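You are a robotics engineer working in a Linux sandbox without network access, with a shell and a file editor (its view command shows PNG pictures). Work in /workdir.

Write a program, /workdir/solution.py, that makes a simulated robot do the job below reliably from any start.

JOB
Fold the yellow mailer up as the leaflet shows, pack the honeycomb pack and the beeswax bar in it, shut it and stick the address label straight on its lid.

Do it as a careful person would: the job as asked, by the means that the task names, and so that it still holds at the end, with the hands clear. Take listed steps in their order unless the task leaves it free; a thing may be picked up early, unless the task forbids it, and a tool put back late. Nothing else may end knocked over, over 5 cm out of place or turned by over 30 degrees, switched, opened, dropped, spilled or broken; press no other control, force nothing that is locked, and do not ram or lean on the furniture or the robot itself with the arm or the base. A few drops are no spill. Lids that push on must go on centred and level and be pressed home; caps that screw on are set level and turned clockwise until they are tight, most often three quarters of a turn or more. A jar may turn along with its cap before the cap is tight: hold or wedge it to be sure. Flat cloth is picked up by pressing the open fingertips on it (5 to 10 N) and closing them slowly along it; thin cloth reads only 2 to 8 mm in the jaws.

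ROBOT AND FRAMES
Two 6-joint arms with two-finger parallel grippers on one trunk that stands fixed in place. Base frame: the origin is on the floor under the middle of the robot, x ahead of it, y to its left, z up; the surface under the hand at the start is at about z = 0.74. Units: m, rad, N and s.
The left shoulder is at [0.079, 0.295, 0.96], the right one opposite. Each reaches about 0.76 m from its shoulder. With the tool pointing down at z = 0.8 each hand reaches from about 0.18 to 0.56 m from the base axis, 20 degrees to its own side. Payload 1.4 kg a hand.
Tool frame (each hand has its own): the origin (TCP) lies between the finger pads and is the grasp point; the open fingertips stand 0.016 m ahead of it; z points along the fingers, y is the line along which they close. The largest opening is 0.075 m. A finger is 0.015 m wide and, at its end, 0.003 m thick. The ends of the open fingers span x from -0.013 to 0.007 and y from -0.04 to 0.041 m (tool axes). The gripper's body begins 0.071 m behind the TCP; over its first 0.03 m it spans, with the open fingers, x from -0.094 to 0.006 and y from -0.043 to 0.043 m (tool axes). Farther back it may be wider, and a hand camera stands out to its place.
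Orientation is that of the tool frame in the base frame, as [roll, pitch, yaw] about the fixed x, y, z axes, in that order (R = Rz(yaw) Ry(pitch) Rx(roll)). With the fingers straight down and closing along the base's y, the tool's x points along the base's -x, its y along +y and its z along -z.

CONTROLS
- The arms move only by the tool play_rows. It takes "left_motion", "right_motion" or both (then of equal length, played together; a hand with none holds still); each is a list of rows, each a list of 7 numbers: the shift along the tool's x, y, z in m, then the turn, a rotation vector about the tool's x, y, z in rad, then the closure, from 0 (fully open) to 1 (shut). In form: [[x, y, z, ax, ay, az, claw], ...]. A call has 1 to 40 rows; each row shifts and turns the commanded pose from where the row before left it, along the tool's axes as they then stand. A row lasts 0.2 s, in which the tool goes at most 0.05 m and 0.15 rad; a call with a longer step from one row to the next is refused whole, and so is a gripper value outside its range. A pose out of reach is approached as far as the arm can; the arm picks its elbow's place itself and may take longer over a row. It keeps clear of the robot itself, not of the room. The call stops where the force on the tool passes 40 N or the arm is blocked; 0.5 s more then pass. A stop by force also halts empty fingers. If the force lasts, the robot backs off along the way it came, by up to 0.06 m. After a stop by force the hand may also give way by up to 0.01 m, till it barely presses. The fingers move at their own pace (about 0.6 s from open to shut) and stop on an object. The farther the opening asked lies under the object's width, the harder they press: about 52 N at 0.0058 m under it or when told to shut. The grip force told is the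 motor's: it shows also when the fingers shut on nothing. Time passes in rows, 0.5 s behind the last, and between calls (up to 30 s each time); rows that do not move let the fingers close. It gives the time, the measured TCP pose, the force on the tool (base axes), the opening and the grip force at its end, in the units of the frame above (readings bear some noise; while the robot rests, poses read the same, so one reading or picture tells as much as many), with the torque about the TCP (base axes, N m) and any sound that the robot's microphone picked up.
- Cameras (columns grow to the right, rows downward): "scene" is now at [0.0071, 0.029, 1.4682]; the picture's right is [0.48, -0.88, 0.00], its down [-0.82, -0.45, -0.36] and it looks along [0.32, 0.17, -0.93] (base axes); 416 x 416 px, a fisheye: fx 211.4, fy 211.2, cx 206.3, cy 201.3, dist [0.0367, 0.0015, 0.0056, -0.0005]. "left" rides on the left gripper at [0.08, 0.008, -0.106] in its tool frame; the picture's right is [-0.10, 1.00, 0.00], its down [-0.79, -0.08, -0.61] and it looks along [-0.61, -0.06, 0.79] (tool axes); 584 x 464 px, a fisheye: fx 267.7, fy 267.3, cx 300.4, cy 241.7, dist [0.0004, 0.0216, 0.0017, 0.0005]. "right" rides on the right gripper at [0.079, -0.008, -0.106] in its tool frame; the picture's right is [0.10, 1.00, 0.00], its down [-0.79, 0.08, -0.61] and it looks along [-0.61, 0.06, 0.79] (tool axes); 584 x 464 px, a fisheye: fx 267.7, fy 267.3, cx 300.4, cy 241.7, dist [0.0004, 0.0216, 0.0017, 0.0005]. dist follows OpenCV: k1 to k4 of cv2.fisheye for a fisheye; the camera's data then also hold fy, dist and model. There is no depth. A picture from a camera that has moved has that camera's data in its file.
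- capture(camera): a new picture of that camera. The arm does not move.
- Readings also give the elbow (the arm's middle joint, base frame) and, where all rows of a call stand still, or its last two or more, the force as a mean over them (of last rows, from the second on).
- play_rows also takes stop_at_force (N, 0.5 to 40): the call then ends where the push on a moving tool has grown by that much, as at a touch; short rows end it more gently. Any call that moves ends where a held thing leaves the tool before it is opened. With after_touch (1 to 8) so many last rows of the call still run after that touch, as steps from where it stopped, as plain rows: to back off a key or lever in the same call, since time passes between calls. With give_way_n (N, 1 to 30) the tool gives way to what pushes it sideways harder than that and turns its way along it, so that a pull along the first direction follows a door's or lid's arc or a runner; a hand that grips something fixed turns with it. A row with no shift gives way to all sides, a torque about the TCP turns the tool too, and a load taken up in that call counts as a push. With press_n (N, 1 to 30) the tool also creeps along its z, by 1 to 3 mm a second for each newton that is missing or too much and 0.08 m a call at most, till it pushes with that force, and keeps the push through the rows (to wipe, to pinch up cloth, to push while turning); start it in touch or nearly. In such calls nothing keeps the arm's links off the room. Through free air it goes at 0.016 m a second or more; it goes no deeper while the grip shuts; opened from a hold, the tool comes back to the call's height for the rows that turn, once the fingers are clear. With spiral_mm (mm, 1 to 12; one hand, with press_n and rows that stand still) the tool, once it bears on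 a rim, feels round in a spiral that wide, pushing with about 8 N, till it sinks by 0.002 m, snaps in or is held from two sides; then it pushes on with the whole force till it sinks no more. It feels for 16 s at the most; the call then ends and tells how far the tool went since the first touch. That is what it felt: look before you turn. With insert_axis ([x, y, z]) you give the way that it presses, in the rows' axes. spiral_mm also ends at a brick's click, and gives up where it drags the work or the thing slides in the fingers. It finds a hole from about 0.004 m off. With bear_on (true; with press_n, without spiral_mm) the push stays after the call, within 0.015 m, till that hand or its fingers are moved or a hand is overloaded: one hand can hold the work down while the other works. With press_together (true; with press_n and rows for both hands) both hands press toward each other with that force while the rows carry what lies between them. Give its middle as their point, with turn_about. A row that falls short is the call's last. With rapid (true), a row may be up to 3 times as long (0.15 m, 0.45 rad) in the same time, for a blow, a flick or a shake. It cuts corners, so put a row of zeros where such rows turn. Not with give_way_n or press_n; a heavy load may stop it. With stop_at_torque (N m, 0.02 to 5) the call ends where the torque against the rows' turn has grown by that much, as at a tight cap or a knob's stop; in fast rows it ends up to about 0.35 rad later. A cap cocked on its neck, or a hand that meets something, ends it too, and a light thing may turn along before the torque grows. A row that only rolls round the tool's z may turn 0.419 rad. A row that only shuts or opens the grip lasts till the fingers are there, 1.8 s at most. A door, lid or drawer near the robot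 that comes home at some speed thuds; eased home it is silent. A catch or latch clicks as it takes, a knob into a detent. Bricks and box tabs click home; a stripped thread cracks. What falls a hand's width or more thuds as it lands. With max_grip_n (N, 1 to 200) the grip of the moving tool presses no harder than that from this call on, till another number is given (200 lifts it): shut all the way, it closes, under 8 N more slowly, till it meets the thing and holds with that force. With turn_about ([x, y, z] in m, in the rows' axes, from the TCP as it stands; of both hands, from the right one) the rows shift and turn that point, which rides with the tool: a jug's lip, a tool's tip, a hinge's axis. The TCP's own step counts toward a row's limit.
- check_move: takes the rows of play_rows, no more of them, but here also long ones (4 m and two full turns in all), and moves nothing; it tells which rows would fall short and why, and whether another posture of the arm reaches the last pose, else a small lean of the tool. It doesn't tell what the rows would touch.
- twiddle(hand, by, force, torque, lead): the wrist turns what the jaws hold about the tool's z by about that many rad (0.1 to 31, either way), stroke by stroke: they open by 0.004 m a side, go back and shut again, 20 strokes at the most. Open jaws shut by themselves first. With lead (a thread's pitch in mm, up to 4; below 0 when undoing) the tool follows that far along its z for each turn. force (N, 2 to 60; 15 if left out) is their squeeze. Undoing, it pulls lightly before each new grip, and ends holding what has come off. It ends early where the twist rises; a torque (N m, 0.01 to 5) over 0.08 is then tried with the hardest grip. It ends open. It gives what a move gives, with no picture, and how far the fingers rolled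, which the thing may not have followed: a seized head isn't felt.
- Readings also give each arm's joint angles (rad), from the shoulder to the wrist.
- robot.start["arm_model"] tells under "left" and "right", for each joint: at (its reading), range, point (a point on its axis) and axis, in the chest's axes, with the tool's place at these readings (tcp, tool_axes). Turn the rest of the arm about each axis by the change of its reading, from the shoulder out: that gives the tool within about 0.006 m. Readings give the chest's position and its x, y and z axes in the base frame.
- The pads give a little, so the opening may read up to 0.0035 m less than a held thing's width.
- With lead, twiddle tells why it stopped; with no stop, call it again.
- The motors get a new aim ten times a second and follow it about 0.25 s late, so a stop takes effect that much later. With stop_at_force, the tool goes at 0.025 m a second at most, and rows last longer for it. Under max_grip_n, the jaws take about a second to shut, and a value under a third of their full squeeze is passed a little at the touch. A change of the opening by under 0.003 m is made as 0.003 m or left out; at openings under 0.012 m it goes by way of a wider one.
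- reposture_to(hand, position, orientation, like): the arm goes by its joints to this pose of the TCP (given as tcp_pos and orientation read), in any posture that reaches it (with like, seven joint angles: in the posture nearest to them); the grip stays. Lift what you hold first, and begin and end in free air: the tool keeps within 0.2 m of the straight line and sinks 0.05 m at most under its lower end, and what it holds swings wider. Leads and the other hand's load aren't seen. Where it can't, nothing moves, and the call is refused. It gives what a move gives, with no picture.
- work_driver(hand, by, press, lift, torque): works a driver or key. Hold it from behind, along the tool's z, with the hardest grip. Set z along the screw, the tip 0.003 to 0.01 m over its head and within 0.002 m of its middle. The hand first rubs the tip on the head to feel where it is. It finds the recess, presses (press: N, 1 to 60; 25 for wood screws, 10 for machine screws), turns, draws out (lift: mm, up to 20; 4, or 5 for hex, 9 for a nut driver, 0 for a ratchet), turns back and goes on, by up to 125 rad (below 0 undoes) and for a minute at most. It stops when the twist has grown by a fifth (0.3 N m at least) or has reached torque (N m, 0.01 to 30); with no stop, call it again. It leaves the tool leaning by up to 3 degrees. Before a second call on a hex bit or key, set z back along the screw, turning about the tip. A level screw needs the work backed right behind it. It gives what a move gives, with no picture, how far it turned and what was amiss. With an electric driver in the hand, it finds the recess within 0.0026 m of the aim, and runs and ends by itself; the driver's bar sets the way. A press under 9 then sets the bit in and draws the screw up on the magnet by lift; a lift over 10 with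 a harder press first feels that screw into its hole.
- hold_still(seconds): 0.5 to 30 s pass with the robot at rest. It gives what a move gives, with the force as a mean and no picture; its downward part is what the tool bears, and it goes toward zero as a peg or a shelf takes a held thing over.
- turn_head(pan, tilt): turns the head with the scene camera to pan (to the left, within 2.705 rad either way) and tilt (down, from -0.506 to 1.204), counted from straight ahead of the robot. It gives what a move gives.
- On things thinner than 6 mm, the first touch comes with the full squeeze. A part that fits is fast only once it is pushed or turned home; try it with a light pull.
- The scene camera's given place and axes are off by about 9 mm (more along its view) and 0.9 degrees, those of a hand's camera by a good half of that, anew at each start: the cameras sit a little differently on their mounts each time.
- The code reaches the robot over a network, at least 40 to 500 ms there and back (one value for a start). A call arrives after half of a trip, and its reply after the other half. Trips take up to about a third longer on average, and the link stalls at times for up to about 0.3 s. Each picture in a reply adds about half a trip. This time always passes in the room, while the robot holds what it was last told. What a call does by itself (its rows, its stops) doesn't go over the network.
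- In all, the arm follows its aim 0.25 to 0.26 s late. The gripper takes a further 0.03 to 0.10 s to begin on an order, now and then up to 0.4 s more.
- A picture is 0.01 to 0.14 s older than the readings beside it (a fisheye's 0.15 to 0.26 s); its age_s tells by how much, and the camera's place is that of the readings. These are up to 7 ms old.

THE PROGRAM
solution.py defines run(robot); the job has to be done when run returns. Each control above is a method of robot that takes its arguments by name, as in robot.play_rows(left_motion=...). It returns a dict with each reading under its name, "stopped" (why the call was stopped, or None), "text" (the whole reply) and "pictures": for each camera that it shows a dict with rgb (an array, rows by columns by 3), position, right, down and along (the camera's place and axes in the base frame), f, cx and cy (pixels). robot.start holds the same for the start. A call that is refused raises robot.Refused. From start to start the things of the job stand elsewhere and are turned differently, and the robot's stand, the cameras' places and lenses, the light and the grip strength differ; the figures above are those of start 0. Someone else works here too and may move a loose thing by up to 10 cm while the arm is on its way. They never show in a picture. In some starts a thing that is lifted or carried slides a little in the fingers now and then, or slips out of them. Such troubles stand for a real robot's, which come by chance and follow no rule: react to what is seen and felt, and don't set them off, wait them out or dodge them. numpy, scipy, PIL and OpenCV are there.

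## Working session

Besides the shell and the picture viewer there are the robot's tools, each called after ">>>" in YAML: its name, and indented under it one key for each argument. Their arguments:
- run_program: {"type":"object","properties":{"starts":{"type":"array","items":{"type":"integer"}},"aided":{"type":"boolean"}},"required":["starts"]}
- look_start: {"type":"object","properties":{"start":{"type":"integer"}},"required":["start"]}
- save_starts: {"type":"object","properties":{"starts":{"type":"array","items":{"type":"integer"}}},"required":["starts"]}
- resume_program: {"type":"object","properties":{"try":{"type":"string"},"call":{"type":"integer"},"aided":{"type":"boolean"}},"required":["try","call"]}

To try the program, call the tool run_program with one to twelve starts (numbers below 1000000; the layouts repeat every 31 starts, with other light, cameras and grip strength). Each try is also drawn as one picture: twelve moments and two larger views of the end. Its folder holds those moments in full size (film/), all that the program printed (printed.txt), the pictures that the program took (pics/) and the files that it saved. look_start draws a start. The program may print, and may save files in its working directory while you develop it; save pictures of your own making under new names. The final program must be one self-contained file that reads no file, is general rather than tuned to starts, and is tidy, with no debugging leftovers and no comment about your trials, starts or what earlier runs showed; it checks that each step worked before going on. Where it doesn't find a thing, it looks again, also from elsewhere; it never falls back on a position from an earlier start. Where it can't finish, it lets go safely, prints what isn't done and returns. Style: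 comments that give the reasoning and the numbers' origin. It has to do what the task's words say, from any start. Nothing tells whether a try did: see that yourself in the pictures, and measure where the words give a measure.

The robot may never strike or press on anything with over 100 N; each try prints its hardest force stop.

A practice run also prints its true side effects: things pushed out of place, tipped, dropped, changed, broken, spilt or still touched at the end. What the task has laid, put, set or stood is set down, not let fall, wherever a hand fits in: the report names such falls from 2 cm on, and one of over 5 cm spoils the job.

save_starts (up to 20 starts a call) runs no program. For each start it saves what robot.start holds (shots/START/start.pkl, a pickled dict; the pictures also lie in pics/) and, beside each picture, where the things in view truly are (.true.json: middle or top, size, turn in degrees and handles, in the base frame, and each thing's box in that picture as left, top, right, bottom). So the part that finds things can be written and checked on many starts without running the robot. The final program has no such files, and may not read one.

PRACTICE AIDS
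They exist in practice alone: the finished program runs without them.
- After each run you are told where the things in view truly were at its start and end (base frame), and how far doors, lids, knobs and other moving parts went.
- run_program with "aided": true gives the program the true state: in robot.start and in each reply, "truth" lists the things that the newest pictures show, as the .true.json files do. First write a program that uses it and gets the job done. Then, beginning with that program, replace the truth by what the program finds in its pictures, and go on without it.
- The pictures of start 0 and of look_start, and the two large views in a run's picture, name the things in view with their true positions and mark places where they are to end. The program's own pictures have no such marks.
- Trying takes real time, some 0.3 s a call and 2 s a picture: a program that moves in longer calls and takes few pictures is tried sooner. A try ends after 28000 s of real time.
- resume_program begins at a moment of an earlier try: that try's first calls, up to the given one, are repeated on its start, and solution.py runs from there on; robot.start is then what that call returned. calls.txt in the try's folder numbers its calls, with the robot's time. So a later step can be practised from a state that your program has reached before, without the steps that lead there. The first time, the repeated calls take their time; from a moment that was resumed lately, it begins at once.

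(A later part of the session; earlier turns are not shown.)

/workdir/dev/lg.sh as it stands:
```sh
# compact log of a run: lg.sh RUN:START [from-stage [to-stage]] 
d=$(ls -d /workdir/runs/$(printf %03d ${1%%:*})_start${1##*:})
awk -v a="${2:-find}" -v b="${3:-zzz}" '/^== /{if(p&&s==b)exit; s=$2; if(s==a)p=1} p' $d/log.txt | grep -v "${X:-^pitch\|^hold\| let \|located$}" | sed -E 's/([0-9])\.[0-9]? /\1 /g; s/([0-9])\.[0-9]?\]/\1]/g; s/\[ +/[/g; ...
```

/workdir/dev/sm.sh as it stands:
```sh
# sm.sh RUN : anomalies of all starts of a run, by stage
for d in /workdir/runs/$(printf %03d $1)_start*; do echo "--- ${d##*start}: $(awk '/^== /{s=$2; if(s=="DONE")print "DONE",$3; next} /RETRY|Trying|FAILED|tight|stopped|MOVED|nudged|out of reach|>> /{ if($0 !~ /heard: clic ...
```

>>> run_program:
  starts: [23,40,42,101,15,33,47,61,32,35,53,58]
  aided: true

```text
start 23: the program ran to its end; ended at 1241 s after 538 calls; force stops 0; side effects: none; picture: runs/065_start23/film.png
truly, at the start (base frame, m): yellow mailer middle [0.359, -0.012, 0.741], turned -89.0 degrees; honeycomb pack middle [0.346, 0.441, 0.753], turned -119.0 degrees; yellow mailer inside top [0.363, -0.011, 0.743], turned -89.0 degrees; beeswax bar middle [0.333, 0.31, 0.75], turned 158.0 degrees; address label middle [0.385, -0.329, 0.815], turned -125.0 degrees; yellow mailer right outer wall middle [0.36, -0.139, 0.741], turned to -0.0 degrees (shut 90.0, open 0.0); yellow mailer right front ear middle [0.274, -0.133, 0.741], turned to -0.0 degrees (shut 90.0, open 0.0); yellow mailer right wall top middle [0.361, -0.171, 0.741], turned to 0.0 degrees (shut 90.0, open 0.0); yellow mailer front wall middle [0.271, -0.012, 0.741], turned to 0.0 degrees (shut 90.0, open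 0.0); yellow mailer right inner wall middle [0.361, -0.203, 0.741], turned to 0.0 degrees (shut 90.0, open 0.0); yellow mailer right back ear middle [0.447, -0.132, 0.741], turned to 0.0 degrees (shut 90.0, open 0.0); yellow mailer back wall middle [0.447, -0.011, 0.741], turned to -0.0 degrees (shut 90.0, open 0.0); yellow mailer left inner wall middle [0.357, 0.18, 0.741], turned to 0.0 degrees (shut 90.0, open 0.0); yellow mailer left front ear middle [0.271, 0.109, 0.741], turned to -0.0 degrees (shut 90.0, open 0.0); yellow mailer left outer wall middle [0.358, 0.116, 0.741], turned to -0.0 degrees (shut 90.0, open 0.0); yellow mailer right lid wing middle [0.536, -0.118, 0.741], turned to 0.0 degrees (shut 90.0, open 0.0)
truly, at the end (base frame, m): yellow mailer middle [0.39, 0.075, 0.741], turned -50.0 degrees; address label middle [0.398, 0.056, 0.799], turned -51.0 degrees; label feeder middle [0.421, -0.353, 0.777], turned -125.0 degrees; yellow mailer left wall top middle [0.329, 0.148, 0.8], turned to 79.9 degrees (shut 90.0, open 0.0); suction nozzle middle [0.4, 0.866, 0.765], turned -90.0 degrees; yellow mailer left outer wall middle [0.327, 0.151, 0.771], turned to 89.6 degrees (shut 90.0, open 0.0)
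truly, parts that move: yellow mailer right outer wall turns from 90 (shut) to 0 (open) degrees: -0 at the start, -0.1 to 90.4 on the way, 89.5 at the end; yellow mailer right front ear turns from 90 (shut) to 0 (open) degrees: -0 at the start, -24.5 to 155.4 on the way, 89.6 at the end; yellow mailer right wall top turns from 90 (shut) to 0 (open) degrees: 0 at the start, 0 to 99.2 on the way, 90.6 at the end; yellow mailer front wall turns from 90 (shut) to 0 (open) degrees: 0 at the start, 0 to 145.1 on the way, 89.3 at the end; yellow mailer right inner wall turns from 90 (shut) to 0 (open) degrees: 0 at the start, -0.1 to 109.9 on the way, 88.7 at the end; yellow mailer right back ear turns from 90 (shut) to 0 (open) degrees: 0 at the start, 0 to 154.4 on the way, 89.5 at the end; yellow mailer back wall turns from 90 (shut) to 0 (open) degrees: -0 at the start, -0.4 to 91.3 on the way, 91.1 at the end; yellow mailer left inner wall turns from 90 (shut) to 0 (open) degrees: 0 at the start, -2.3 to 107.4 on the way, 99.3 at the end

start 40: the program ran to its end; ended at 1243 s after 534 calls; force stops 1, the hardest at 40 N; side effects: none; picture: runs/065_start40/film.png
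truly, at the start (base frame, m): yellow mailer middle [0.401, -0.023, 0.741], turned -131.0 degrees; honeycomb pack middle [0.389, 0.322, 0.753], turned -110.0 degrees; yellow mailer inside top [0.404, -0.026, 0.743], turned -131.0 degrees; beeswax bar middle [0.54, 0.26, 0.75], turned -31.0 degrees; address label middle [0.46, -0.429, 0.815], turned -55.0 degrees; yellow mailer right back ear middle [0.387, -0.171, 0.741], turned to 0.0 degrees (shut 90.0, open 0.0); yellow mailer right outer wall middle [0.318, -0.119, 0.741], turned to -0.0 degrees (shut 90.0, open 0.0); yellow mailer right wall top middle [0.296, -0.143, 0.741], turned to 0.0 degrees (shut 90.0, open 0.0); yellow mailer right inner wall middle [0.275, -0.167, 0.741], turned to 0.0 degrees (shut 90.0, open 0.0); yellow mailer right lid wing middle [0.462, -0.22, 0.741], turned to 0.0 degrees (shut 90.0, open 0.0); yellow mailer back wall middle [0.468, -0.081, 0.741], turned to -0.0 degrees (shut 90.0, open 0.0); yellow mailer front wall middle [0.335, 0.035, 0.741], turned to 0.0 degrees (shut 90.0, open 0.0); yellow mailer right front ear middle [0.256, -0.057, 0.741], turned to -0.0 degrees (shut 90.0, open 0.0); yellow mailer left front ear middle [0.416, 0.125, 0.741], turned to -0.0 degrees (shut 90.0, open 0.0); yellow mailer lid middle [0.533, -0.138, 0.741], turned to -0.0 degrees (shut 90.0, open 0.0); yellow mailer left outer wall middle [0.485, 0.073, 0.741], turned to -0.0 degrees (shut 90.0, open 0.0)
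truly, at the end (base frame, m): yellow mailer middle [0.379, 0.065, 0.741], turned -50.0 degrees; address label middle [0.393, 0.044, 0.799], turned -51.0 degrees; label feeder middle [0.495, -0.404, 0.777], turned -55.0 degrees; suction nozzle middle [0.45, 0.816, 0.765], turned -90.0 degrees; yellow mailer left wall top middle [0.318, 0.138, 0.8], turned to 82.4 degrees (shut 90.0, open 0.0); yellow mailer left outer wall middle [0.316, 0.141, 0.771], turned to 89.6 degrees (shut 90.0, open 0.0)
truly, parts that move: yellow mailer right back ear turns from 90 (shut) to 0 (open) degrees: 0 at the start, 0 to 153.6 on the way, 89.5 at the end; yellow mailer right outer wall turns from 90 (shut) to 0 (open) degrees: -0 at the start, -0 to 90.4 on the way, 89.6 at the end; yellow mailer right wall top turns from 90 (shut) to 0 (open) degrees: 0 at the start, 0 to 98.8 on the way, 81.2 at the end; yellow mailer right inner wall turns from 90 (shut) to 0 (open) degrees: 0 at the start, 0 to 110 on the way, 98 at the end; yellow mailer right lid wing turns from 90 (shut) to 0 (open) degrees: 0 at the start, 0 to 165.2 on the way, 96.1 at the end; yellow mailer back wall turns from 90 (shut) to 0 (open) degrees: -0 at the start, -0 to 91.3 on the way, 91.1 at the end; yellow mailer front wall turns from 90 (shut) to 0 (open) degrees: 0 at the start, 0 to 144.7 on the way, 89.3 at the end; yellow mailer right front ear turns from 90 (shut) to 0 (open) degrees: -0 at the start, -23.4 to 155 on the way, 89.6 at the end

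start 42: the program ran to its end; ended at 1225 s after 554 calls; force stops 0; side effects: none; picture: runs/065_start42/film.png
truly, at the start (base frame, m): yellow mailer middle [0.444, -0.156, 0.741], turned -121.0 degrees; honeycomb pack middle [0.57, 0.262, 0.753], turned 104.0 degrees; yellow mailer inside top [0.448, -0.158, 0.743], turned -121.0 degrees; beeswax bar middle [0.428, 0.095, 0.75], turned 24.0 degrees; address label middle [0.473, -0.472, 0.815], turned -70.0 degrees; yellow mailer right front ear middle [0.308, -0.216, 0.741], turned to -0.0 degrees (shut 90.0, open 0.0); yellow mailer right outer wall middle [0.379, -0.266, 0.741], turned to -0.0 degrees (shut 90.0, open 0.0); yellow mailer front wall middle [0.369, -0.111, 0.741], turned to 0.0 degrees (shut 90.0, open 0.0); yellow mailer right wall top middle [0.362, -0.293, 0.741], turned to 0.0 degrees (shut 90.0, open 0.0); yellow mailer right inner wall middle [0.346, -0.321, 0.741], turned to 0.0 degrees (shut 90.0, open 0.0); yellow mailer right back ear middle [0.456, -0.305, 0.741], turned to 0.0 degrees (shut 90.0, open 0.0); yellow mailer back wall middle [0.52, -0.201, 0.741], turned to -0.0 degrees (shut 90.0, open 0.0); yellow mailer left front ear middle [0.432, -0.008, 0.741], turned to -0.0 degrees (shut 90.0, open 0.0); yellow mailer left outer wall middle [0.509, -0.047, 0.741], turned to -0.0 degrees (shut 90.0, open 0.0); yellow mailer right lid wing middle [0.539, -0.339, 0.741], turned to 0.0 degrees (shut 90.0, open 0.0); yellow mailer lid middle [0.594, -0.246, 0.741], turned to -0.0 degrees (shut 90.0, open 0.0)
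truly, at the end (base frame, m): yellow mailer middle [0.368, -0.038, 0.741], turned -89.0 degrees; honeycomb pack middle [0.371, -0.007, 0.756], turned -179.0 degrees; yellow mailer inside top [0.372, -0.038, 0.743], turned -89.0 degrees; beeswax bar middle [0.371, 0.035, 0.753], turned 1.0 degrees; address label middle [0.473, -0.472, 0.815], turned -70.0 degrees; label feeder middle [0.513, -0.457, 0.777], turned -70.0 degrees; suction nozzle middle [0.5, 0.766, 0.765], turned -90.0 degrees
truly, parts that move: yellow mailer right front ear turns from 90 (shut) to 0 (open) degrees: -0 at the start, -24.5 to 154.9 on the way, 89.5 at the end; yellow mailer right outer wall turns from 90 (shut) to 0 (open) degrees: -0 at the start, -0 to 90.4 on the way, 89.5 at the end; yellow mailer front wall turns from 90 (shut) to 0 (open) degrees: 0 at the start, 0 to 145.1 on the way, 90.1 at the end; yellow mailer right wall top turns from 90 (shut) to 0 (open) degrees: 0 at the start, 0 to 93.8 on the way, 92.6 at the end; yellow mailer right inner wall turns from 90 (shut) to 0 (open) degrees: 0 at the start, -1.9 to 113 on the way, 86.7 at the end; yellow mailer right back ear turns from 90 (shut) to 0 (open) degrees: 0 at the start, 0 to 152.4 on the way, 89.5 at the end; yellow mailer back wall turns from 90 (shut) to 0 (open) degrees: -0 at the start, -1.2 to 91.3 on the way, 91.2 at the end; yellow mailer left front ear turns from 90 (shut) to 0 (open) degrees: -0 at the start, -24.5 to 155.5 on the way, 89.5 at the end

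start 101: the program ran to its end; ended at 1288 s after 576 calls; force stops 0; side effects: none; picture: runs/065_start101/film.png
truly, at the start (base frame, m): yellow mailer middle [0.394, 0.112, 0.741], turned 117.0 degrees; honeycomb pack middle [0.553, 0.401, 0.753], turned 6.0 degrees; yellow mailer inside top [0.39, 0.11, 0.743], turned 117.0 degrees; beeswax bar middle [0.4, 0.381, 0.75], turned -61.0 degrees; address label middle [0.326, -0.195, 0.815], turned -73.0 degrees; yellow mailer lid middle [0.238, 0.034, 0.741], turned to -0.0 degrees (shut 90.0, open 0.0); yellow mailer left lid wing middle [0.285, -0.064, 0.741], turned to 0.0 degrees (shut 90.0, open 0.0); yellow mailer back wall middle [0.315, 0.073, 0.741], turned to -0.0 degrees (shut 90.0, open 0.0); yellow mailer tuck flap middle [0.164, -0.003, 0.741], turned to -0.0 degrees (shut 90.0, open 0.0); yellow mailer left back ear middle [0.37, -0.035, 0.741], turned to 0.0 degrees (shut 90.0, open 0.0); yellow mailer right lid wing middle [0.188, 0.13, 0.741], turned to 0.0 degrees (shut 90.0, open 0.0); yellow mailer right back ear middle [0.262, 0.181, 0.741], turned to 0.0 degrees (shut 90.0, open 0.0); label feeder middle [0.367, -0.182, 0.777], turned -73.0 degrees; yellow mailer left outer wall middle [0.451, -0.002, 0.741], turned to -0.0 degrees (shut 90.0, open 0.0); yellow mailer left wall top middle [0.465, -0.031, 0.741], turned to 0.0 degrees (shut 90.0, open 0.0); yellow mailer left inner wall middle [0.48, -0.059, 0.741], turned to 0.0 degrees (shut 90.0, open 0.0)
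truly, at the end (base frame, m): yellow mailer middle [0.381, 0.066, 0.741], turned -47.0 degrees; address label middle [0.395, 0.047, 0.799], turned -47.0 degrees; label feeder middle [0.367, -0.182, 0.777], turned -73.0 degrees; yellow mailer left wall top middle [0.316, 0.136, 0.8], turned to 82.2 degrees (shut 90.0, open 0.0); yellow mailer left outer wall middle [0.314, 0.138, 0.771], turned to 89.6 degrees (shut 90.0, open 0.0)
truly, parts that move: yellow mailer lid turns from 90 (shut) to 0 (open) degrees: -0 at the start, -0.5 to 91.2 on the way, 91.2 at the end; yellow mailer left lid wing turns from 90 (shut) to 0 (open) degrees: 0 at the start, 0 to 165.8 on the way, 96.4 at the end; yellow mailer back wall turns from 90 (shut) to 0 (open) degrees: -0 at the start, -0.1 to 91.3 on the way, 91.1 at the end; yellow mailer tuck flap turns from 90 (shut) to 0 (open) degrees: -0 at the start, -0 to 121.6 on the way, 88.6 at the end; yellow mailer left back ear turns from 90 (shut) to 0 (open) degrees: 0 at the start, 0 to 151.6 on the way, 89.5 at the end; yellow mailer right lid wing turns from 90 (shut) to 0 (open) degrees: 0 at the start, 0 to 165.3 on the way, 96 at the end; yellow mailer right back ear turns from 90 (shut) to 0 (open) degrees: 0 at the start, 0 to 149.5 on the way, 89.5 at the end; yellow mailer left outer wall turns from 90 (shut) to 0 (open) degrees: -0 at the start, -0.1 to 90.4 on the way, 89.6 at the end

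start 15: the program ran to its end; ended at 1320 s after 542 calls; force stops 0; side effects: none; picture: runs/065_start15/film.png
truly, at the start (base frame, m): yellow mailer middle [0.45, 0.047, 0.741], turned -153.0 degrees; honeycomb pack middle [0.371, 0.278, 0.753], turned -71.0 degrees; yellow mailer inside top [0.452, 0.043, 0.743], turned -153.0 degrees; beeswax bar middle [0.486, 0.274, 0.75], turned -111.0 degrees; address label middle [0.343, -0.415, 0.815], turned -104.0 degrees; yellow mailer right back ear middle [0.383, -0.086, 0.741], turned to 0.0 degrees (shut 90.0, open 0.0); yellow mailer right wall top middle [0.308, -0.027, 0.741], turned to 0.0 degrees (shut 90.0, open 0.0); yellow mailer right inner wall middle [0.28, -0.042, 0.741], turned to 0.0 degrees (shut 90.0, open 0.0); yellow mailer front wall middle [0.41, 0.125, 0.741], turned to 0.0 degrees (shut 90.0, open 0.0); yellow mailer right outer wall middle [0.337, -0.012, 0.741], turned to -0.0 degrees (shut 90.0, open 0.0); yellow mailer right front ear middle [0.303, 0.068, 0.741], turned to -0.0 degrees (shut 90.0, open 0.0); yellow mailer right lid wing middle [0.435, -0.159, 0.741], turned to 0.0 degrees (shut 90.0, open 0.0); yellow mailer left front ear middle [0.518, 0.179, 0.741], turned to -0.0 degrees (shut 90.0, open 0.0); yellow mailer back wall middle [0.491, -0.032, 0.741], turned to -0.0 degrees (shut 90.0, open 0.0); yellow mailer lid middle [0.531, -0.108, 0.741], turned to -0.0 degrees (shut 90.0, open 0.0); yellow mailer left outer wall middle [0.563, 0.106, 0.741], turned to -0.0 degrees (shut 90.0, open 0.0)
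truly, at the end (base frame, m): yellow mailer middle [0.386, 0.07, 0.741], turned -48.0 degrees; address label middle [0.402, 0.048, 0.799], turned -49.0 degrees; label feeder middle [0.385, -0.425, 0.777], turned -104.0 degrees; suction nozzle middle [0.4, 0.816, 0.765], turned -90.0 degrees; yellow mailer left wall top middle [0.323, 0.14, 0.8], turned to 82.4 degrees (shut 90.0, open 0.0); yellow mailer left outer wall middle [0.321, 0.143, 0.771], turned to 89.6 degrees (shut 90.0, open 0.0)
truly, parts that move: yellow mailer right back ear turns from 90 (shut) to 0 (open) degrees: 0 at the start, 0 to 152.3 on the way, 89.5 at the end; yellow mailer right wall top turns from 90 (shut) to 0 (open) degrees: 0 at the start, -0.2 to 99.3 on the way, 81.1 at the end; yellow mailer right inner wall turns from 90 (shut) to 0 (open) degrees: 0 at the start, -0.7 to 107.1 on the way, 98.1 at the end; yellow mailer front wall turns from 90 (shut) to 0 (open) degrees: 0 at the start, 0 to 145.5 on the way, 89.3 at the end; yellow mailer right outer wall turns from 90 (shut) to 0 (open) degrees: -0 at the start, -0 to 90.4 on the way, 89.6 at the end; yellow mailer right front ear turns from 90 (shut) to 0 (open) degrees: -0 at the start, -25.5 to 154.4 on the way, 89.6 at the end; yellow mailer right lid wing turns from 90 (shut) to 0 (open) degrees: 0 at the start, 0 to 163.5 on the way, 92.9 at the end; yellow mailer left front ear turns from 90 (shut) to 0 (open) degrees: -0 at the start, -25.5 to 154.8 on the way, 89.6 at the end

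start 33: the program ran to its end; ended at 1279 s after 547 calls; force stops 0; side effects: none; picture: runs/065_start33/film.png
truly, at the start (base frame, m): yellow mailer middle [0.474, 0.051, 0.741], turned 158.0 degrees; honeycomb pack middle [0.474, 0.35, 0.753], turned -31.0 degrees; yellow mailer inside top [0.473, 0.047, 0.743], turned 158.0 degrees; beeswax bar middle [0.667, 0.22, 0.75], turned -119.0 degrees; address label middle [0.629, -0.255, 0.815], turned -87.0 degrees; yellow mailer right front ear middle [0.394, 0.176, 0.741], turned to -0.0 degrees (shut 90.0, open 0.0); yellow mailer right wall top middle [0.326, 0.11, 0.741], turned to -0.0 degrees (shut 90.0, open 0.0); yellow mailer right inner wall middle [0.296, 0.122, 0.741], turned to -0.0 degrees (shut 90.0, open 0.0); yellow mailer right outer wall middle [0.356, 0.098, 0.741], turned to -0.0 degrees (shut 90.0, open 0.0); yellow mailer right lid wing middle [0.309, -0.072, 0.741], turned to 0.0 degrees (shut 90.0, open 0.0); yellow mailer front wall middle [0.507, 0.133, 0.741], turned to 0.0 degrees (shut 90.0, open 0.0); yellow mailer right back ear middle [0.33, 0.015, 0.741], turned to 0.0 degrees (shut 90.0, open 0.0); yellow mailer lid middle [0.41, -0.111, 0.741], turned to -0.0 degrees (shut 90.0, open 0.0); yellow mailer tuck flap middle [0.379, -0.188, 0.741], turned to -0.0 degrees (shut 90.0, open 0.0); yellow mailer back wall middle [0.442, -0.031, 0.741], turned to -0.0 degrees (shut 90.0, open 0.0); yellow mailer left front ear middle [0.619, 0.087, 0.741], turned to -0.0 degrees (shut 90.0, open 0.0)
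truly, at the end (base frame, m): yellow mailer middle [0.412, 0.066, 0.741], turned -50.0 degrees; address label middle [0.426, 0.048, 0.799], turned -50.0 degrees; yellow mailer left wall top middle [0.351, 0.139, 0.8], turned to 84.0 degrees (shut 90.0, open 0.0)
truly, parts that move: yellow mailer right front ear turns from 90 (shut) to 0 (open) degrees: -0 at the start, -28.2 to 156 on the way, 89.7 at the end; yellow mailer right wall top turns from 90 (shut) to 0 (open) degrees: -0 at the start, -0.2 to 98.8 on the way, 92.9 at the end; yellow mailer right inner wall turns from 90 (shut) to 0 (open) degrees: -0 at the start, -0 to 103.2 on the way, 86.3 at the end; yellow mailer right outer wall turns from 90 (shut) to 0 (open) degrees: -0 at the start, -0 to 90.5 on the way, 89.5 at the end; yellow mailer right lid wing turns from 90 (shut) to 0 (open) degrees: 0 at the start, 0 to 165.5 on the way, 95.4 at the end; yellow mailer front wall turns from 90 (shut) to 0 (open) degrees: 0 at the start, 0 to 147 on the way, 89.3 at the end; yellow mailer right back ear turns from 90 (shut) to 0 (open) degrees: 0 at the start, 0 to 156 on the way, 89.5 at the end; yellow mailer lid turns from 90 (shut) to 0 (open) degrees: -0 at the start, -1.3 to 91.2 on the way, 91.2 at the end

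start 47: the program ran to its end; ended at 1112 s after 510 calls; force stops 0; side effects: none; picture: runs/065_start47/film.png
truly, at the start (base frame, m): yellow mailer middle [0.417, 0.108, 0.741], turned -92.0 degrees; honeycomb pack middle [0.349, 0.468, 0.753], turned -18.0 degrees; yellow mailer inside top [0.421, 0.108, 0.743], turned -92.0 degrees; beeswax bar middle [0.59, 0.345, 0.75], turned -79.0 degrees; address label middle [0.539, -0.226, 0.815], turned -103.0 degrees; yellow mailer right front ear middle [0.325, -0.009, 0.741], turned to -0.0 degrees (shut 90.0, open 0.0); yellow mailer left front ear middle [0.335, 0.233, 0.741], turned to -0.0 degrees (shut 90.0, open 0.0); yellow mailer left inner wall middle [0.425, 0.3, 0.741], turned to 0.0 degrees (shut 90.0, open 0.0); yellow mailer front wall middle [0.329, 0.112, 0.741], turned to 0.0 degrees (shut 90.0, open 0.0); yellow mailer left wall top middle [0.424, 0.268, 0.741], turned to 0.0 degrees (shut 90.0, open 0.0); yellow mailer right outer wall middle [0.411, -0.019, 0.741], turned to -0.0 degrees (shut 90.0, open 0.0); yellow mailer right wall top middle [0.41, -0.051, 0.741], turned to 0.0 degrees (shut 90.0, open 0.0); yellow mailer left outer wall middle [0.422, 0.236, 0.741], turned to -0.0 degrees (shut 90.0, open 0.0); yellow mailer right inner wall middle [0.408, -0.083, 0.741], turned to 0.0 degrees (shut 90.0, open 0.0); yellow mailer right back ear middle [0.498, -0.016, 0.741], turned to 0.0 degrees (shut 90.0, open 0.0); yellow mailer left back ear middle [0.509, 0.225, 0.741], turned to 0.0 degrees (shut 90.0, open 0.0)
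truly, at the end (base frame, m): yellow mailer middle [0.389, 0.066, 0.741], turned -50.0 degrees; address label middle [0.4, 0.05, 0.799], turned -50.0 degrees; yellow mailer left wall top middle [0.328, 0.138, 0.8], turned to 84.7 degrees (shut 90.0, open 0.0); yellow mailer left outer wall middle [0.325, 0.141, 0.771], turned to 89.5 degrees (shut 90.0, open 0.0)
truly, parts that move: yellow mailer right front ear turns from 90 (shut) to 0 (open) degrees: -0 at the start, -27.9 to 155.9 on the way, 89.6 at the end; yellow mailer left front ear turns from 90 (shut) to 0 (open) degrees: -0 at the start, -27.9 to 155.5 on the way, 89.6 at the end; yellow mailer left inner wall turns from 90 (shut) to 0 (open) degrees: 0 at the start, -0.7 to 101.9 on the way, 94.5 at the end; yellow mailer front wall turns from 90 (shut) to 0 (open) degrees: 0 at the start, 0 to 146.5 on the way, 89.3 at the end; yellow mailer left wall top turns from 90 (shut) to 0 (open) degrees: 0 at the start, -0.3 to 99 on the way, 84.7 at the end; yellow mailer right outer wall turns from 90 (shut) to 0 (open) degrees: -0 at the start, -0 to 90.4 on the way, 89.6 at the end; yellow mailer right wall top turns from 90 (shut) to 0 (open) degrees: 0 at the start, -0.8 to 99.3 on the way, 81.1 at the end; yellow mailer left outer wall turns from 90 (shut) to 0 (open) degrees: -0 at the start, -0 to 90.4 on the way, 89.5 at the end

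start 61: the program ran to its end; ended at 1217 s after 577 calls; force stops 0; side effects: none; picture: runs/065_start61/film.png
truly, at the start (base frame, m): yellow mailer middle [0.51, -0.099, 0.741], turned 74.0 degrees; honeycomb pack middle [0.412, 0.231, 0.753], turned -180.0 degrees; yellow mailer inside top [0.506, -0.098, 0.743], turned 74.0 degrees; beeswax bar middle [0.576, 0.227, 0.75], turned 54.0 degrees; address label middle [0.464, -0.398, 0.815], turned -104.0 degrees; yellow mailer left back ear middle [0.394, -0.192, 0.741], turned to 0.0 degrees (shut 90.0, open 0.0); yellow mailer left lid wing middle [0.311, -0.156, 0.741], turned to 0.0 degrees (shut 90.0, open 0.0); yellow mailer right lid wing middle [0.371, 0.053, 0.741], turned to 0.0 degrees (shut 90.0, open 0.0); yellow mailer left outer wall middle [0.475, -0.222, 0.741], turned to -0.0 degrees (shut 90.0, open 0.0); yellow mailer left wall top middle [0.466, -0.253, 0.741], turned to 0.0 degrees (shut 90.0, open 0.0); yellow mailer back wall middle [0.425, -0.075, 0.741], turned to -0.0 degrees (shut 90.0, open 0.0); yellow mailer lid middle [0.342, -0.052, 0.741], turned to -0.0 degrees (shut 90.0, open 0.0); yellow mailer tuck flap middle [0.263, -0.029, 0.741], turned to -0.0 degrees (shut 90.0, open 0.0); yellow mailer left inner wall middle [0.458, -0.284, 0.741], turned to 0.0 degrees (shut 90.0, open 0.0); yellow mailer right back ear middle [0.46, 0.041, 0.741], turned to 0.0 degrees (shut 90.0, open 0.0); yellow mailer left front ear middle [0.56, -0.239, 0.741], turned to -0.0 degrees (shut 90.0, open 0.0)
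truly, at the end (base frame, m): yellow mailer middle [0.389, 0.073, 0.741], turned -46.0 degrees; address label middle [0.408, 0.053, 0.799], turned -47.0 degrees; label feeder middle [0.506, -0.409, 0.777], turned -104.0 degrees; yellow mailer left wall top middle [0.322, 0.141, 0.8], turned to 83.2 degrees (shut 90.0, open 0.0); suction nozzle middle [0.45, 0.816, 0.765], turned -90.0 degrees; yellow mailer left outer wall middle [0.32, 0.144, 0.771], turned to 89.6 degrees (shut 90.0, open 0.0)
truly, parts that move: yellow mailer left back ear turns from 90 (shut) to 0 (open) degrees: 0 at the start, 0 to 152 on the way, 89.5 at the end; yellow mailer left lid wing turns from 90 (shut) to 0 (open) degrees: 0 at the start, 0 to 167.4 on the way, 96.6 at the end; yellow mailer right lid wing turns from 90 (shut) to 0 (open) degrees: 0 at the start, 0 to 165.9 on the way, 96.2 at the end; yellow mailer left outer wall turns from 90 (shut) to 0 (open) degrees: -0 at the start, -0.1 to 90.4 on the way, 89.6 at the end; yellow mailer left wall top turns from 90 (shut) to 0 (open) degrees: 0 at the start, -0.5 to 99 on the way, 83.2 at the end; yellow mailer back wall turns from 90 (shut) to 0 (open) degrees: -0 at the start, -0.1 to 91.3 on the way, 91.1 at the end; yellow mailer lid turns from 90 (shut) to 0 (open) degrees: -0 at the start, -0.9 to 91.2 on the way, 91.2 at the end; yellow mailer tuck flap turns from 90 (shut) to 0 (open) degrees: -0 at the start, -0 to 119.6 on the way, 88.3 at the end

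start 32: the program ran to its end; ended at 1232 s after 535 calls; force stops 0; side effects: none; picture: runs/065_start32/film.png
truly, at the start (base frame, m): yellow mailer middle [0.43, -0.004, 0.741], turned -122.0 degrees; honeycomb pack middle [0.416, 0.325, 0.753], turned 175.0 degrees; yellow mailer inside top [0.433, -0.007, 0.743], turned -122.0 degrees; beeswax bar middle [0.222, 0.326, 0.75], turned 5.0 degrees; address label middle [0.377, -0.308, 0.815], turned -109.0 degrees; label feeder middle [0.418, -0.322, 0.777], turned -109.0 degrees; yellow mailer left front ear middle [0.42, 0.144, 0.741], turned to -0.0 degrees (shut 90.0, open 0.0); yellow mailer front wall middle [0.355, 0.042, 0.741], turned to 0.0 degrees (shut 90.0, open 0.0); yellow mailer left outer wall middle [0.497, 0.104, 0.741], turned to -0.0 degrees (shut 90.0, open 0.0); yellow mailer left wall top middle [0.514, 0.131, 0.741], turned to 0.0 degrees (shut 90.0, open 0.0); yellow mailer right inner wall middle [0.328, -0.167, 0.741], turned to 0.0 degrees (shut 90.0, open 0.0); yellow mailer left inner wall middle [0.531, 0.158, 0.741], turned to 0.0 degrees (shut 90.0, open 0.0); yellow mailer right wall top middle [0.345, -0.14, 0.741], turned to 0.0 degrees (shut 90.0, open 0.0); yellow mailer right back ear middle [0.439, -0.153, 0.741], turned to 0.0 degrees (shut 90.0, open 0.0); yellow mailer right outer wall middle [0.362, -0.113, 0.741], turned to -0.0 degrees (shut 90.0, open 0.0); yellow mailer right front ear middle [0.292, -0.061, 0.741], turned to -0.0 degrees (shut 90.0, open 0.0)
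truly, at the end (base frame, m): yellow mailer middle [0.385, 0.065, 0.741], turned -49.0 degrees; address label middle [0.401, 0.047, 0.799], turned -47.0 degrees; label feeder middle [0.418, -0.322, 0.777], turned -109.0 degrees; yellow mailer left wall top middle [0.322, 0.136, 0.8], turned to 82.6 degrees (shut 90.0, open 0.0)
truly, parts that move: yellow mailer left front ear turns from 90 (shut) to 0 (open) degrees: -0 at the start, -24.5 to 154.7 on the way, 89.6 at the end; yellow mailer front wall turns from 90 (shut) to 0 (open) degrees: 0 at the start, 0 to 145.1 on the way, 89.3 at the end; yellow mailer left outer wall turns from 90 (shut) to 0 (open) degrees: -0 at the start, -0 to 90.4 on the way, 89.6 at the end; yellow mailer left wall top turns from 90 (shut) to 0 (open) degrees: 0 at the start, -0.1 to 98.5 on the way, 82.6 at the end; yellow mailer right inner wall turns from 90 (shut) to 0 (open) degrees: 0 at the start, -0.6 to 103.1 on the way, 86.4 at the end; yellow mailer left inner wall turns from 90 (shut) to 0 (open) degrees: 0 at the start, 0 to 108.8 on the way, 96.7 at the end; yellow mailer right wall top turns from 90 (shut) to 0 (open) degrees: 0 at the start, -0.7 to 99.2 on the way, 92.8 at the end; yellow mailer right back ear turns from 90 (shut) to 0 (open) degrees: 0 at the start, 0 to 152.9 on the way, 89.5 at the end

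start 35: the program ran to its end; ended at 1137 s after 524 calls; force stops 0; side effects: none; picture: runs/065_start35/film.png
truly, at the start (base frame, m): yellow mailer middle [0.395, -0.03, 0.741], turned -84.0 degrees; honeycomb pack middle [0.286, 0.279, 0.753], turned -176.0 degrees; yellow mailer inside top [0.399, -0.03, 0.743], turned -84.0 degrees; beeswax bar middle [0.433, 0.297, 0.75], turned 156.0 degrees; address label middle [0.427, -0.411, 0.815], turned -71.0 degrees; yellow mailer right front ear middle [0.321, -0.159, 0.741], turned to -0.0 degrees (shut 90.0, open 0.0); yellow mailer left front ear middle [0.297, 0.082, 0.741], turned to -0.0 degrees (shut 90.0, open 0.0); yellow mailer front wall middle [0.308, -0.039, 0.741], turned to 0.0 degrees (shut 90.0, open 0.0); yellow mailer right outer wall middle [0.408, -0.157, 0.741], turned to -0.0 degrees (shut 90.0, open 0.0); yellow mailer left wall top middle [0.379, 0.129, 0.741], turned to 0.0 degrees (shut 90.0, open 0.0); yellow mailer right wall top middle [0.411, -0.189, 0.741], turned to 0.0 degrees (shut 90.0, open 0.0); yellow mailer left inner wall middle [0.376, 0.161, 0.741], turned to 0.0 degrees (shut 90.0, open 0.0); yellow mailer left outer wall middle [0.382, 0.097, 0.741], turned to -0.0 degrees (shut 90.0, open 0.0); yellow mailer right inner wall middle [0.415, -0.221, 0.741], turned to 0.0 degrees (shut 90.0, open 0.0); yellow mailer right back ear middle [0.494, -0.142, 0.741], turned to 0.0 degrees (shut 90.0, open 0.0); yellow mailer left back ear middle [0.469, 0.099, 0.741], turned to 0.0 degrees (shut 90.0, open 0.0)
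truly, at the end (base frame, m): yellow mailer middle [0.387, 0.075, 0.741], turned -47.0 degrees; address label middle [0.399, 0.058, 0.799], turned -48.0 degrees; label feeder middle [0.467, -0.397, 0.777], turned -71.0 degrees; suction nozzle middle [0.4, 0.766, 0.765], turned -90.0 degrees; yellow mailer left wall top middle [0.322, 0.145, 0.8], turned to 81.9 degrees (shut 90.0, open 0.0); yellow mailer left outer wall middle [0.32, 0.147, 0.771], turned to 89.6 degrees (shut 90.0, open 0.0); inlet elbow middle [0.54, 0.765, 0.782], turned 90.0 degrees
truly, parts that move: yellow mailer right front ear turns from 90 (shut) to 0 (open) degrees: -0 at the start, -23.7 to 155 on the way, 89.6 at the end; yellow mailer left front ear turns from 90 (shut) to 0 (open) degrees: -0 at the start, -23.7 to 155.4 on the way, 89.6 at the end; yellow mailer front wall turns from 90 (shut) to 0 (open) degrees: 0 at the start, 0 to 144.8 on the way, 89.3 at the end; yellow mailer right outer wall turns from 90 (shut) to 0 (open) degrees: -0 at the start, -0 to 90.4 on the way, 89.5 at the end; yellow mailer left wall top turns from 90 (shut) to 0 (open) degrees: 0 at the start, -0.1 to 98.8 on the way, 81.9 at the end; yellow mailer right wall top turns from 90 (shut) to 0 (open) degrees: 0 at the start, 0 to 99.2 on the way, 88.7 at the end; yellow mailer left inner wall turns from 90 (shut) to 0 (open) degrees: 0 at the start, -1.1 to 110.9 on the way, 97.4 at the end; yellow mailer left outer wall turns from 90 (shut) to 0 (open) degrees: -0 at the start, -0 to 90.4 on the way, 89.6 at the end

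start 53: the program ran to its end; ended at 1297 s after 589 calls; force stops 0; side effects: none; picture: runs/065_start53/film.png
truly, at the start (base frame, m): yellow mailer middle [0.352, 0.092, 0.741], turned -83.0 degrees; honeycomb pack middle [0.294, 0.401, 0.753], turned -153.0 degrees; yellow mailer inside top [0.356, 0.092, 0.743], turned -83.0 degrees; beeswax bar middle [0.447, 0.405, 0.75], turned 180.0 degrees; address label middle [0.337, -0.225, 0.815], turned -120.0 degrees; yellow mailer right front ear middle [0.28, -0.038, 0.741], turned to -0.0 degrees (shut 90.0, open 0.0); yellow mailer left inner wall middle [0.33, 0.282, 0.741], turned to 0.0 degrees (shut 90.0, open 0.0); yellow mailer left wall top middle [0.334, 0.251, 0.741], turned to 0.0 degrees (shut 90.0, open 0.0); yellow mailer left outer wall middle [0.337, 0.218, 0.741], turned to -0.0 degrees (shut 90.0, open 0.0); yellow mailer left front ear middle [0.252, 0.202, 0.741], turned to -0.0 degrees (shut 90.0, open 0.0); yellow mailer right outer wall middle [0.366, -0.035, 0.741], turned to -0.0 degrees (shut 90.0, open 0.0); yellow mailer front wall middle [0.265, 0.082, 0.741], turned to 0.0 degrees (shut 90.0, open 0.0); yellow mailer right wall top middle [0.37, -0.067, 0.741], turned to 0.0 degrees (shut 90.0, open 0.0); yellow mailer right inner wall middle [0.374, -0.099, 0.741], turned to 0.0 degrees (shut 90.0, open 0.0); yellow mailer left back ear middle [0.424, 0.222, 0.741], turned to 0.0 degrees (shut 90.0, open 0.0); yellow mailer right back ear middle [0.452, -0.019, 0.741], turned to 0.0 degrees (shut 90.0, open 0.0)
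truly, at the end (base frame, m): yellow mailer middle [0.398, 0.07, 0.741], turned -49.0 degrees; address label middle [0.41, 0.052, 0.799], turned -49.0 degrees; label feeder middle [0.374, -0.247, 0.777], turned -120.0 degrees; fuel cartridge middle [0.43, -0.85, 0.805], turned -90.0 degrees; yellow mailer left wall top middle [0.335, 0.142, 0.8], turned to 78.7 degrees (shut 90.0, open 0.0)
truly, parts that move: yellow mailer right front ear turns from 90 (shut) to 0 (open) degrees: -0 at the start, -17.1 to 155.7 on the way, 89.6 at the end; yellow mailer left inner wall turns from 90 (shut) to 0 (open) degrees: 0 at the start, -1.7 to 110.8 on the way, 100.5 at the end; yellow mailer left wall top turns from 90 (shut) to 0 (open) degrees: 0 at the start, 0 to 80.2 on the way, 78.7 at the end; yellow mailer left outer wall turns from 90 (shut) to 0 (open) degrees: -0 at the start, -0 to 90.4 on the way, 89.6 at the end; yellow mailer left front ear turns from 90 (shut) to 0 (open) degrees: -0 at the start, -17.1 to 155.1 on the way, 89.6 at the end; yellow mailer right outer wall turns from 90 (shut) to 0 (open) degrees: -0 at the start, -0 to 90.4 on the way, 89.6 at the end; yellow mailer front wall turns from 90 (shut) to 0 (open) degrees: 0 at the start, 0 to 142.4 on the way, 89.3 at the end; yellow mailer right wall top turns from 90 (shut) to 0 (open) degrees: 0 at the start, -0.1 to 99.3 on the way, 83.6 at the end

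start 58: the program ran to its end; ended at 1255 s after 556 calls; force stops 0; side effects: none; picture: runs/065_start58/film.png
truly, at the start (base frame, m): yellow mailer middle [0.382, 0.02, 0.741], turned 35.0 degrees; honeycomb pack middle [0.395, 0.488, 0.753], turned 27.0 degrees; yellow mailer inside top [0.38, 0.023, 0.743], turned 35.0 degrees; beeswax bar middle [0.509, 0.477, 0.75], turned 52.0 degrees; address label middle [0.313, -0.221, 0.815], turned -92.0 degrees; yellow mailer left outer wall middle [0.278, -0.053, 0.741], turned to -0.0 degrees (shut 90.0, open 0.0); yellow mailer left back ear middle [0.233, 0.021, 0.741], turned to 0.0 degrees (shut 90.0, open 0.0); yellow mailer left wall top middle [0.252, -0.072, 0.741], turned to 0.0 degrees (shut 90.0, open 0.0); yellow mailer left inner wall middle [0.226, -0.091, 0.741], turned to 0.0 degrees (shut 90.0, open 0.0); yellow mailer right lid wing middle [0.369, 0.226, 0.741], turned to 0.0 degrees (shut 90.0, open 0.0); yellow mailer left front ear middle [0.334, -0.121, 0.741], turned to -0.0 degrees (shut 90.0, open 0.0); yellow mailer back wall middle [0.331, 0.092, 0.741], turned to -0.0 degrees (shut 90.0, open 0.0); yellow mailer left lid wing middle [0.193, 0.101, 0.741], turned to 0.0 degrees (shut 90.0, open 0.0); yellow mailer tuck flap middle [0.234, 0.23, 0.741], turned to -0.0 degrees (shut 90.0, open 0.0); yellow mailer front wall middle [0.433, -0.051, 0.741], turned to 0.0 degrees (shut 90.0, open 0.0); yellow mailer lid middle [0.282, 0.163, 0.741], turned to -0.0 degrees (shut 90.0, open 0.0)
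truly, at the end (base frame, m): yellow mailer middle [0.389, 0.057, 0.741], turned -50.0 degrees; address label middle [0.4, 0.041, 0.799], turned -50.0 degrees; label feeder middle [0.356, -0.222, 0.777], turned -92.0 degrees; yellow mailer left wall top middle [0.328, 0.13, 0.8], turned to 84.0 degrees (shut 90.0, open 0.0); yellow mailer left outer wall middle [0.326, 0.133, 0.771], turned to 89.5 degrees (shut 90.0, open 0.0)
truly, parts that move: yellow mailer left outer wall turns from 90 (shut) to 0 (open) degrees: -0 at the start, -0 to 90.4 on the way, 89.5 at the end; yellow mailer left back ear turns from 90 (shut) to 0 (open) degrees: 0 at the start, 0 to 154.4 on the way, 89.5 at the end; yellow mailer left wall top turns from 90 (shut) to 0 (open) degrees: 0 at the start, 0 to 99.2 on the way, 84 at the end; yellow mailer left inner wall turns from 90 (shut) to 0 (open) degrees: 0 at the start, 0 to 99.5 on the way, 95.2 at the end; yellow mailer right lid wing turns from 90 (shut) to 0 (open) degrees: 0 at the start, 0 to 165.6 on the way, 96.2 at the end; yellow mailer left front ear turns from 90 (shut) to 0 (open) degrees: -0 at the start, -25.2 to 155.5 on the way, 89.6 at the end; yellow mailer back wall turns from 90 (shut) to 0 (open) degrees: -0 at the start, -0.1 to 91.3 on the way, 91.1 at the end; yellow mailer left lid wing turns from 90 (shut) to 0 (open) degrees: 0 at the start, 0 to 166.8 on the way, 96.6 at the end
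```

```bash
cd /workdir/dev; ./sm.sh 65; W=170 ./lg.sh 65:42 pack pack
```

```text
--- 101: bring:Trying again: the pack is not where it was;bring:tight left 0.59;bring: MOVED pack [0.4338, 0.5024, 0.753] 1.4 -> [0.5409, 1.0204, 0.765] -90.6 0;bring: MOVED pack [0.5409, 1.0204, 0.765] -90.6 -> [0.4338, 0.5024, 0.753] 1.4 0;bring: MOVED pack [0.4338, 0.5024, 0.753] 1.4 -> [0.5409, 1.0204, 0.765] -90.6 0;bring: MOVED pack [0.5409, 1.0204, 0.765] -90.6 -> [0.4338, 0.5024, 0.753] 1.4 0;bring: MOVED pack [0.4338, 0.5024, 0.753] 1.4 -> [0.5409, 1.0204, 0.765] -90.6 0;bring: MOVED pack [0.5409, 1.0204, 0.765] -90.6 -> [0.4338, 0.5024, 0.753] 1.4 0;bring: MOVED pack [0.4338, 0.5024, 0.753] 1.4 -> [0.5409, 1.0204, 0.765] -90.6 0;bring: MOVED pack [0.5409, 1.0204, 0.765] -90.6 -> [0.4338, 0.5024, 0.753] 1.4 0;bring: MOVED pack [0.4338, 0.5024, 0.753] 1.4 -> [0.5409, 1.0204, 0.765] -90.6 0;bring: MOVED pack [0.5409, 1.0204, 0.765] -90.6 -> [0.4338, 0.5024, 0.753] 1.4 0;bring: MOVED pack [0.4338, 0.5024, 0.753] 1.4 -> [0.5409, 1.0204, 0.765] -90.6 0;bring: MOVED pack [0.5409, 1.0204, 0.765] -90.6 -> [0.4338, 0.5024, 0.753] 1.4 0;rfe:tight left 0.58;pack:tight left 0.7;pack: MOVED pack [0.3901, 0.0433, 0.756] -0.5 -> [0.5399, 1.0192, 0.765] -90.5 0;pack: MOVED pack [0.5399, 1.0192, 0.765] -90.5 -> [0.3901, 0.0433, 0.756] -0.5 0;pack: MOVED pack [0.3901, 0.0433, 0.756] -0.5 -> [0.5399, 1.0192, 0.765] -90.5 0;pack: MOVED pack [0.5399, 1.0192, 0.765] -90.5 -> [0.3901, 0.0433, 0.756] -0.5 0;pack: MOVED pack [0.3901, 0.0433, 0.756] -0.5 -> [0.5399, 1.0192, 0.765] -90.5 0;pack: MOVED pack [0.5399, 1.0192, 0.765] -90.5 -> [0.3901, 0.0433, 0.756] -0.5 0;turn:tight right 0.43;DONE 1288.0;
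--- 15: rfe:tight left 0.71;DONE 1318.8;
--- 23: rfe:tight left 0.71;lr:RETRY None {'back': 46, 'left outer': 0, 'left top': 0, 'left inner': 0};pack:tight left 0.42;DONE 1240.5;
--- 32: front:tight left 0.46;rfe:tight left 0.68;pack:tight travel left 0.47 0.9;pack:tight left 0.3;pack: MOVED bar [0.2209, 0.3246, 0.75] 5.7 -> [0.3296, 0.3499, 0.75] 4.7 0;pack:278 nudged l:[-281.2 -63.2 43.5] lag[ 0.1 0.6 -1.5] F[ 0.2 -0.2 -0.3] w0.0 g30 M(-3,-2,1);pack:tight left 0.3;DONE 1231.9;
--- 33: bring:tight left 0.3;bring: MOVED bar [0.6618, 0.224, 0.75] -118.5 -> [0.5526, 0.254, 0.75] -118.5 0;bring:28 nudged l:[ -5.4 -215.3 43.9] lag[-0.5 -1.6 -1.1] F[-3.3 0.3 -1.5] w0.0 g44;rfe:tight left 0.63;DONE 1278.2;
--- 35: bring: MOVED bar [0.4434, 0.2895, 0.75] 154.1 -> [0.5112, 0.2522, 0.75] 154.1 0;rfe:tight left 0.7;pack:tight left 0.3;pack:tight left 0.43;pack:Trying a misplaced pack;pack:tight left 0.79;DONE 1136.9;
--- 40: rfe:tight left 0.67;lr: (right hand): the force on the tool passed its limit at 40 N ;pack:tight left 0.3;DONE 1242.8;
--- 42: pack:Trying a misplaced pack;pack:tight left 0.33;close:RETRY a finger has slipped off the box ();close:RETRY the lid has sprung up again ();close:FAILED Unfinished(Upset('the lid has sprung up again'));
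--- 47: rfe:tight left 0.6;pack:tight left 0.3;pack: MOVED bar [0.5837, 0.3493, 0.75] -78.3 -> [0.4708, 0.3468, 0.75] -78.3 0;pack:266 nudged l:[-283.9 76.7 45.9] lag[ 1.3 -1.2 0.9] F[-0.3 1.1 -2.1] w0.0 g40 M(-2,-2,1);DONE 1111.6;
--- 53: front:tight left 0.25;rfe:tight left 0.61;lr:RETRY None {'back': 46, 'left outer': 0, 'left top': 0, 'left inner': 0};pack:tight left 0.3;pack:tight travel left 0.63 0.9;pack:tight left 0.56;label:tight right 0.18;DONE 1296.7;
--- 58: front:stopped: None ["left hand out of reach, : row 6 (row 6: the arm would meet the robot's body; short by 0.004 m and ;rfe:tight left 0.6;pack:Trying a misplaced pack;pack:tight left 0.59;DONE 1254.6;
--- 61: rfe:tight left 0.68;DONE 1217.2;
== pack 807 373 996
288 pinched l:[-96 -20 33] lag[-2 -0 -0] F[-1 -2 0] w8 g56 M(-0,-2,-0)
289 carried l:[-91 -21 34] lag[2 -1 0] F[1 2 0] w8 g57 M(6,-2,-0) tilt1
 look (413,63,-90) err(3.3,2.7,-0.0) found0.84 moved(7,-2,-0) Rt90/80 Ri90/99
 look (413,63,-90) err(3.5,2.3,-0.0) found0.84 moved(-3,-3,0) Rt90/80 Ri90/99
grip (40, 1)
 spot left pack (569,259,105) score0.90 found0.68 err(3.4,-6.4,0.2)
295 taken l:[-201 151 8] lag[-0 -0 1] F[0 -1 0] w56 g23 M(-4,-3,0)
Trying a misplaced pack
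296 carrying l:[-201 149 19] lag[-0 -2 -2] F[1 -2 -2] w56 g23 M(-4,-3,0)
297 carrying l:[0 -2 78] lag[0 -6 -3] F[-2 -2 -0] w56 g23 M(-4,-3,0)
299 down l:[0 -0 8] lag[0 -4 -0] F[2 1 -0] w56 g23 M(-4,-2,0)
 look (413,63,-90) err(4.2,1.7,-0.0) found0.86 moved(-4,-2,0) Rt90/80 Ri90/99
 spot scene pack (407,54,9) score0.52 found-1.00 err(0.2,-3.1,-0.0)
 spot scene pack (407,54,9) score0.52 found-1.00 err(0.2,-3.1,-0.0)
tight left 0.33
grip (40, -1)
305 taken l:[4 -10 10] lag[-0 -3 1] F[-0 -0 1] w56 g21 M(-4,-2,0)
306 carrying l:[2 -12 77] lag[-2 -5 -4] F[-0 -0 -4] w56 g22 M(-4,-2,0)
307 carrying l:[26 -1 81] lag[-2 -5 -0] F[-1 -1 -0] w56 g22 M(-4,-2,0)
309 down l:[27 -0 10] lag[-1 -4 0] F[-1 -0 4] w56 g23 M(-4,-2,0)
 look (413,63,-90) err(4.4,1.9,0.0) found0.85 moved(-4,-2,0) Rt90/80 Ri90/99
 spot scene pack (420,29,-0) score0.54 found-1.00 err(1.6,-1.4,0.0)
 spot scene pack (420,29,-0) score0.54 found-1.00 err(1.6,-1.4,0.0)
 look (413,63,-90) err(4.4,1.7,-0.0) found0.85 moved(-4,-2,-0) Rt90/80 Ri90/99
 spot scene pack (420,29,-1) score0.54 found-1.00 err(1.4,-1.4,-0.0)
grip (40, -1)
 spot left bar (431,290,2) score0.87 found0.88 err(1.2,2.5,0.3)
315 taken l:[-231 11 7] lag[0 -2 0] F[0 -0 0] w30 g22 M(-4,-2,0)
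316 carrying l:[-230 11 21] lag[0 -3 -0] F[0 -1 -2] w30 g22 M(-4,-2,0)
317 carrying l:[-39 -0 79] lag[0 -4 -1] F[0 0 -0] w30 g22 M(-4,-2,0)
319 down l:[-40 0 9] lag[-0 -3 -0] F[-0 1 1] w30 g22 M(-4,-2,0)
 look (413,63,-90) err(4.3,1.8,0.1) found0.86 moved(-4,-2,0) Rt90/80 Ri90/99
 spot scene pack (420,29,-0) score0.55 found-1.00 err(1.5,-1.4,0.1)
 spot scene bar (415,94,5) score0.54 found-1.00 err(-1.9,-3.4,5.1)
 spot scene bar (415,94,5) score0.54 found-1.00 err(-1.9,-3.4,5.1)
322 done M(-4,-2,-0)
```

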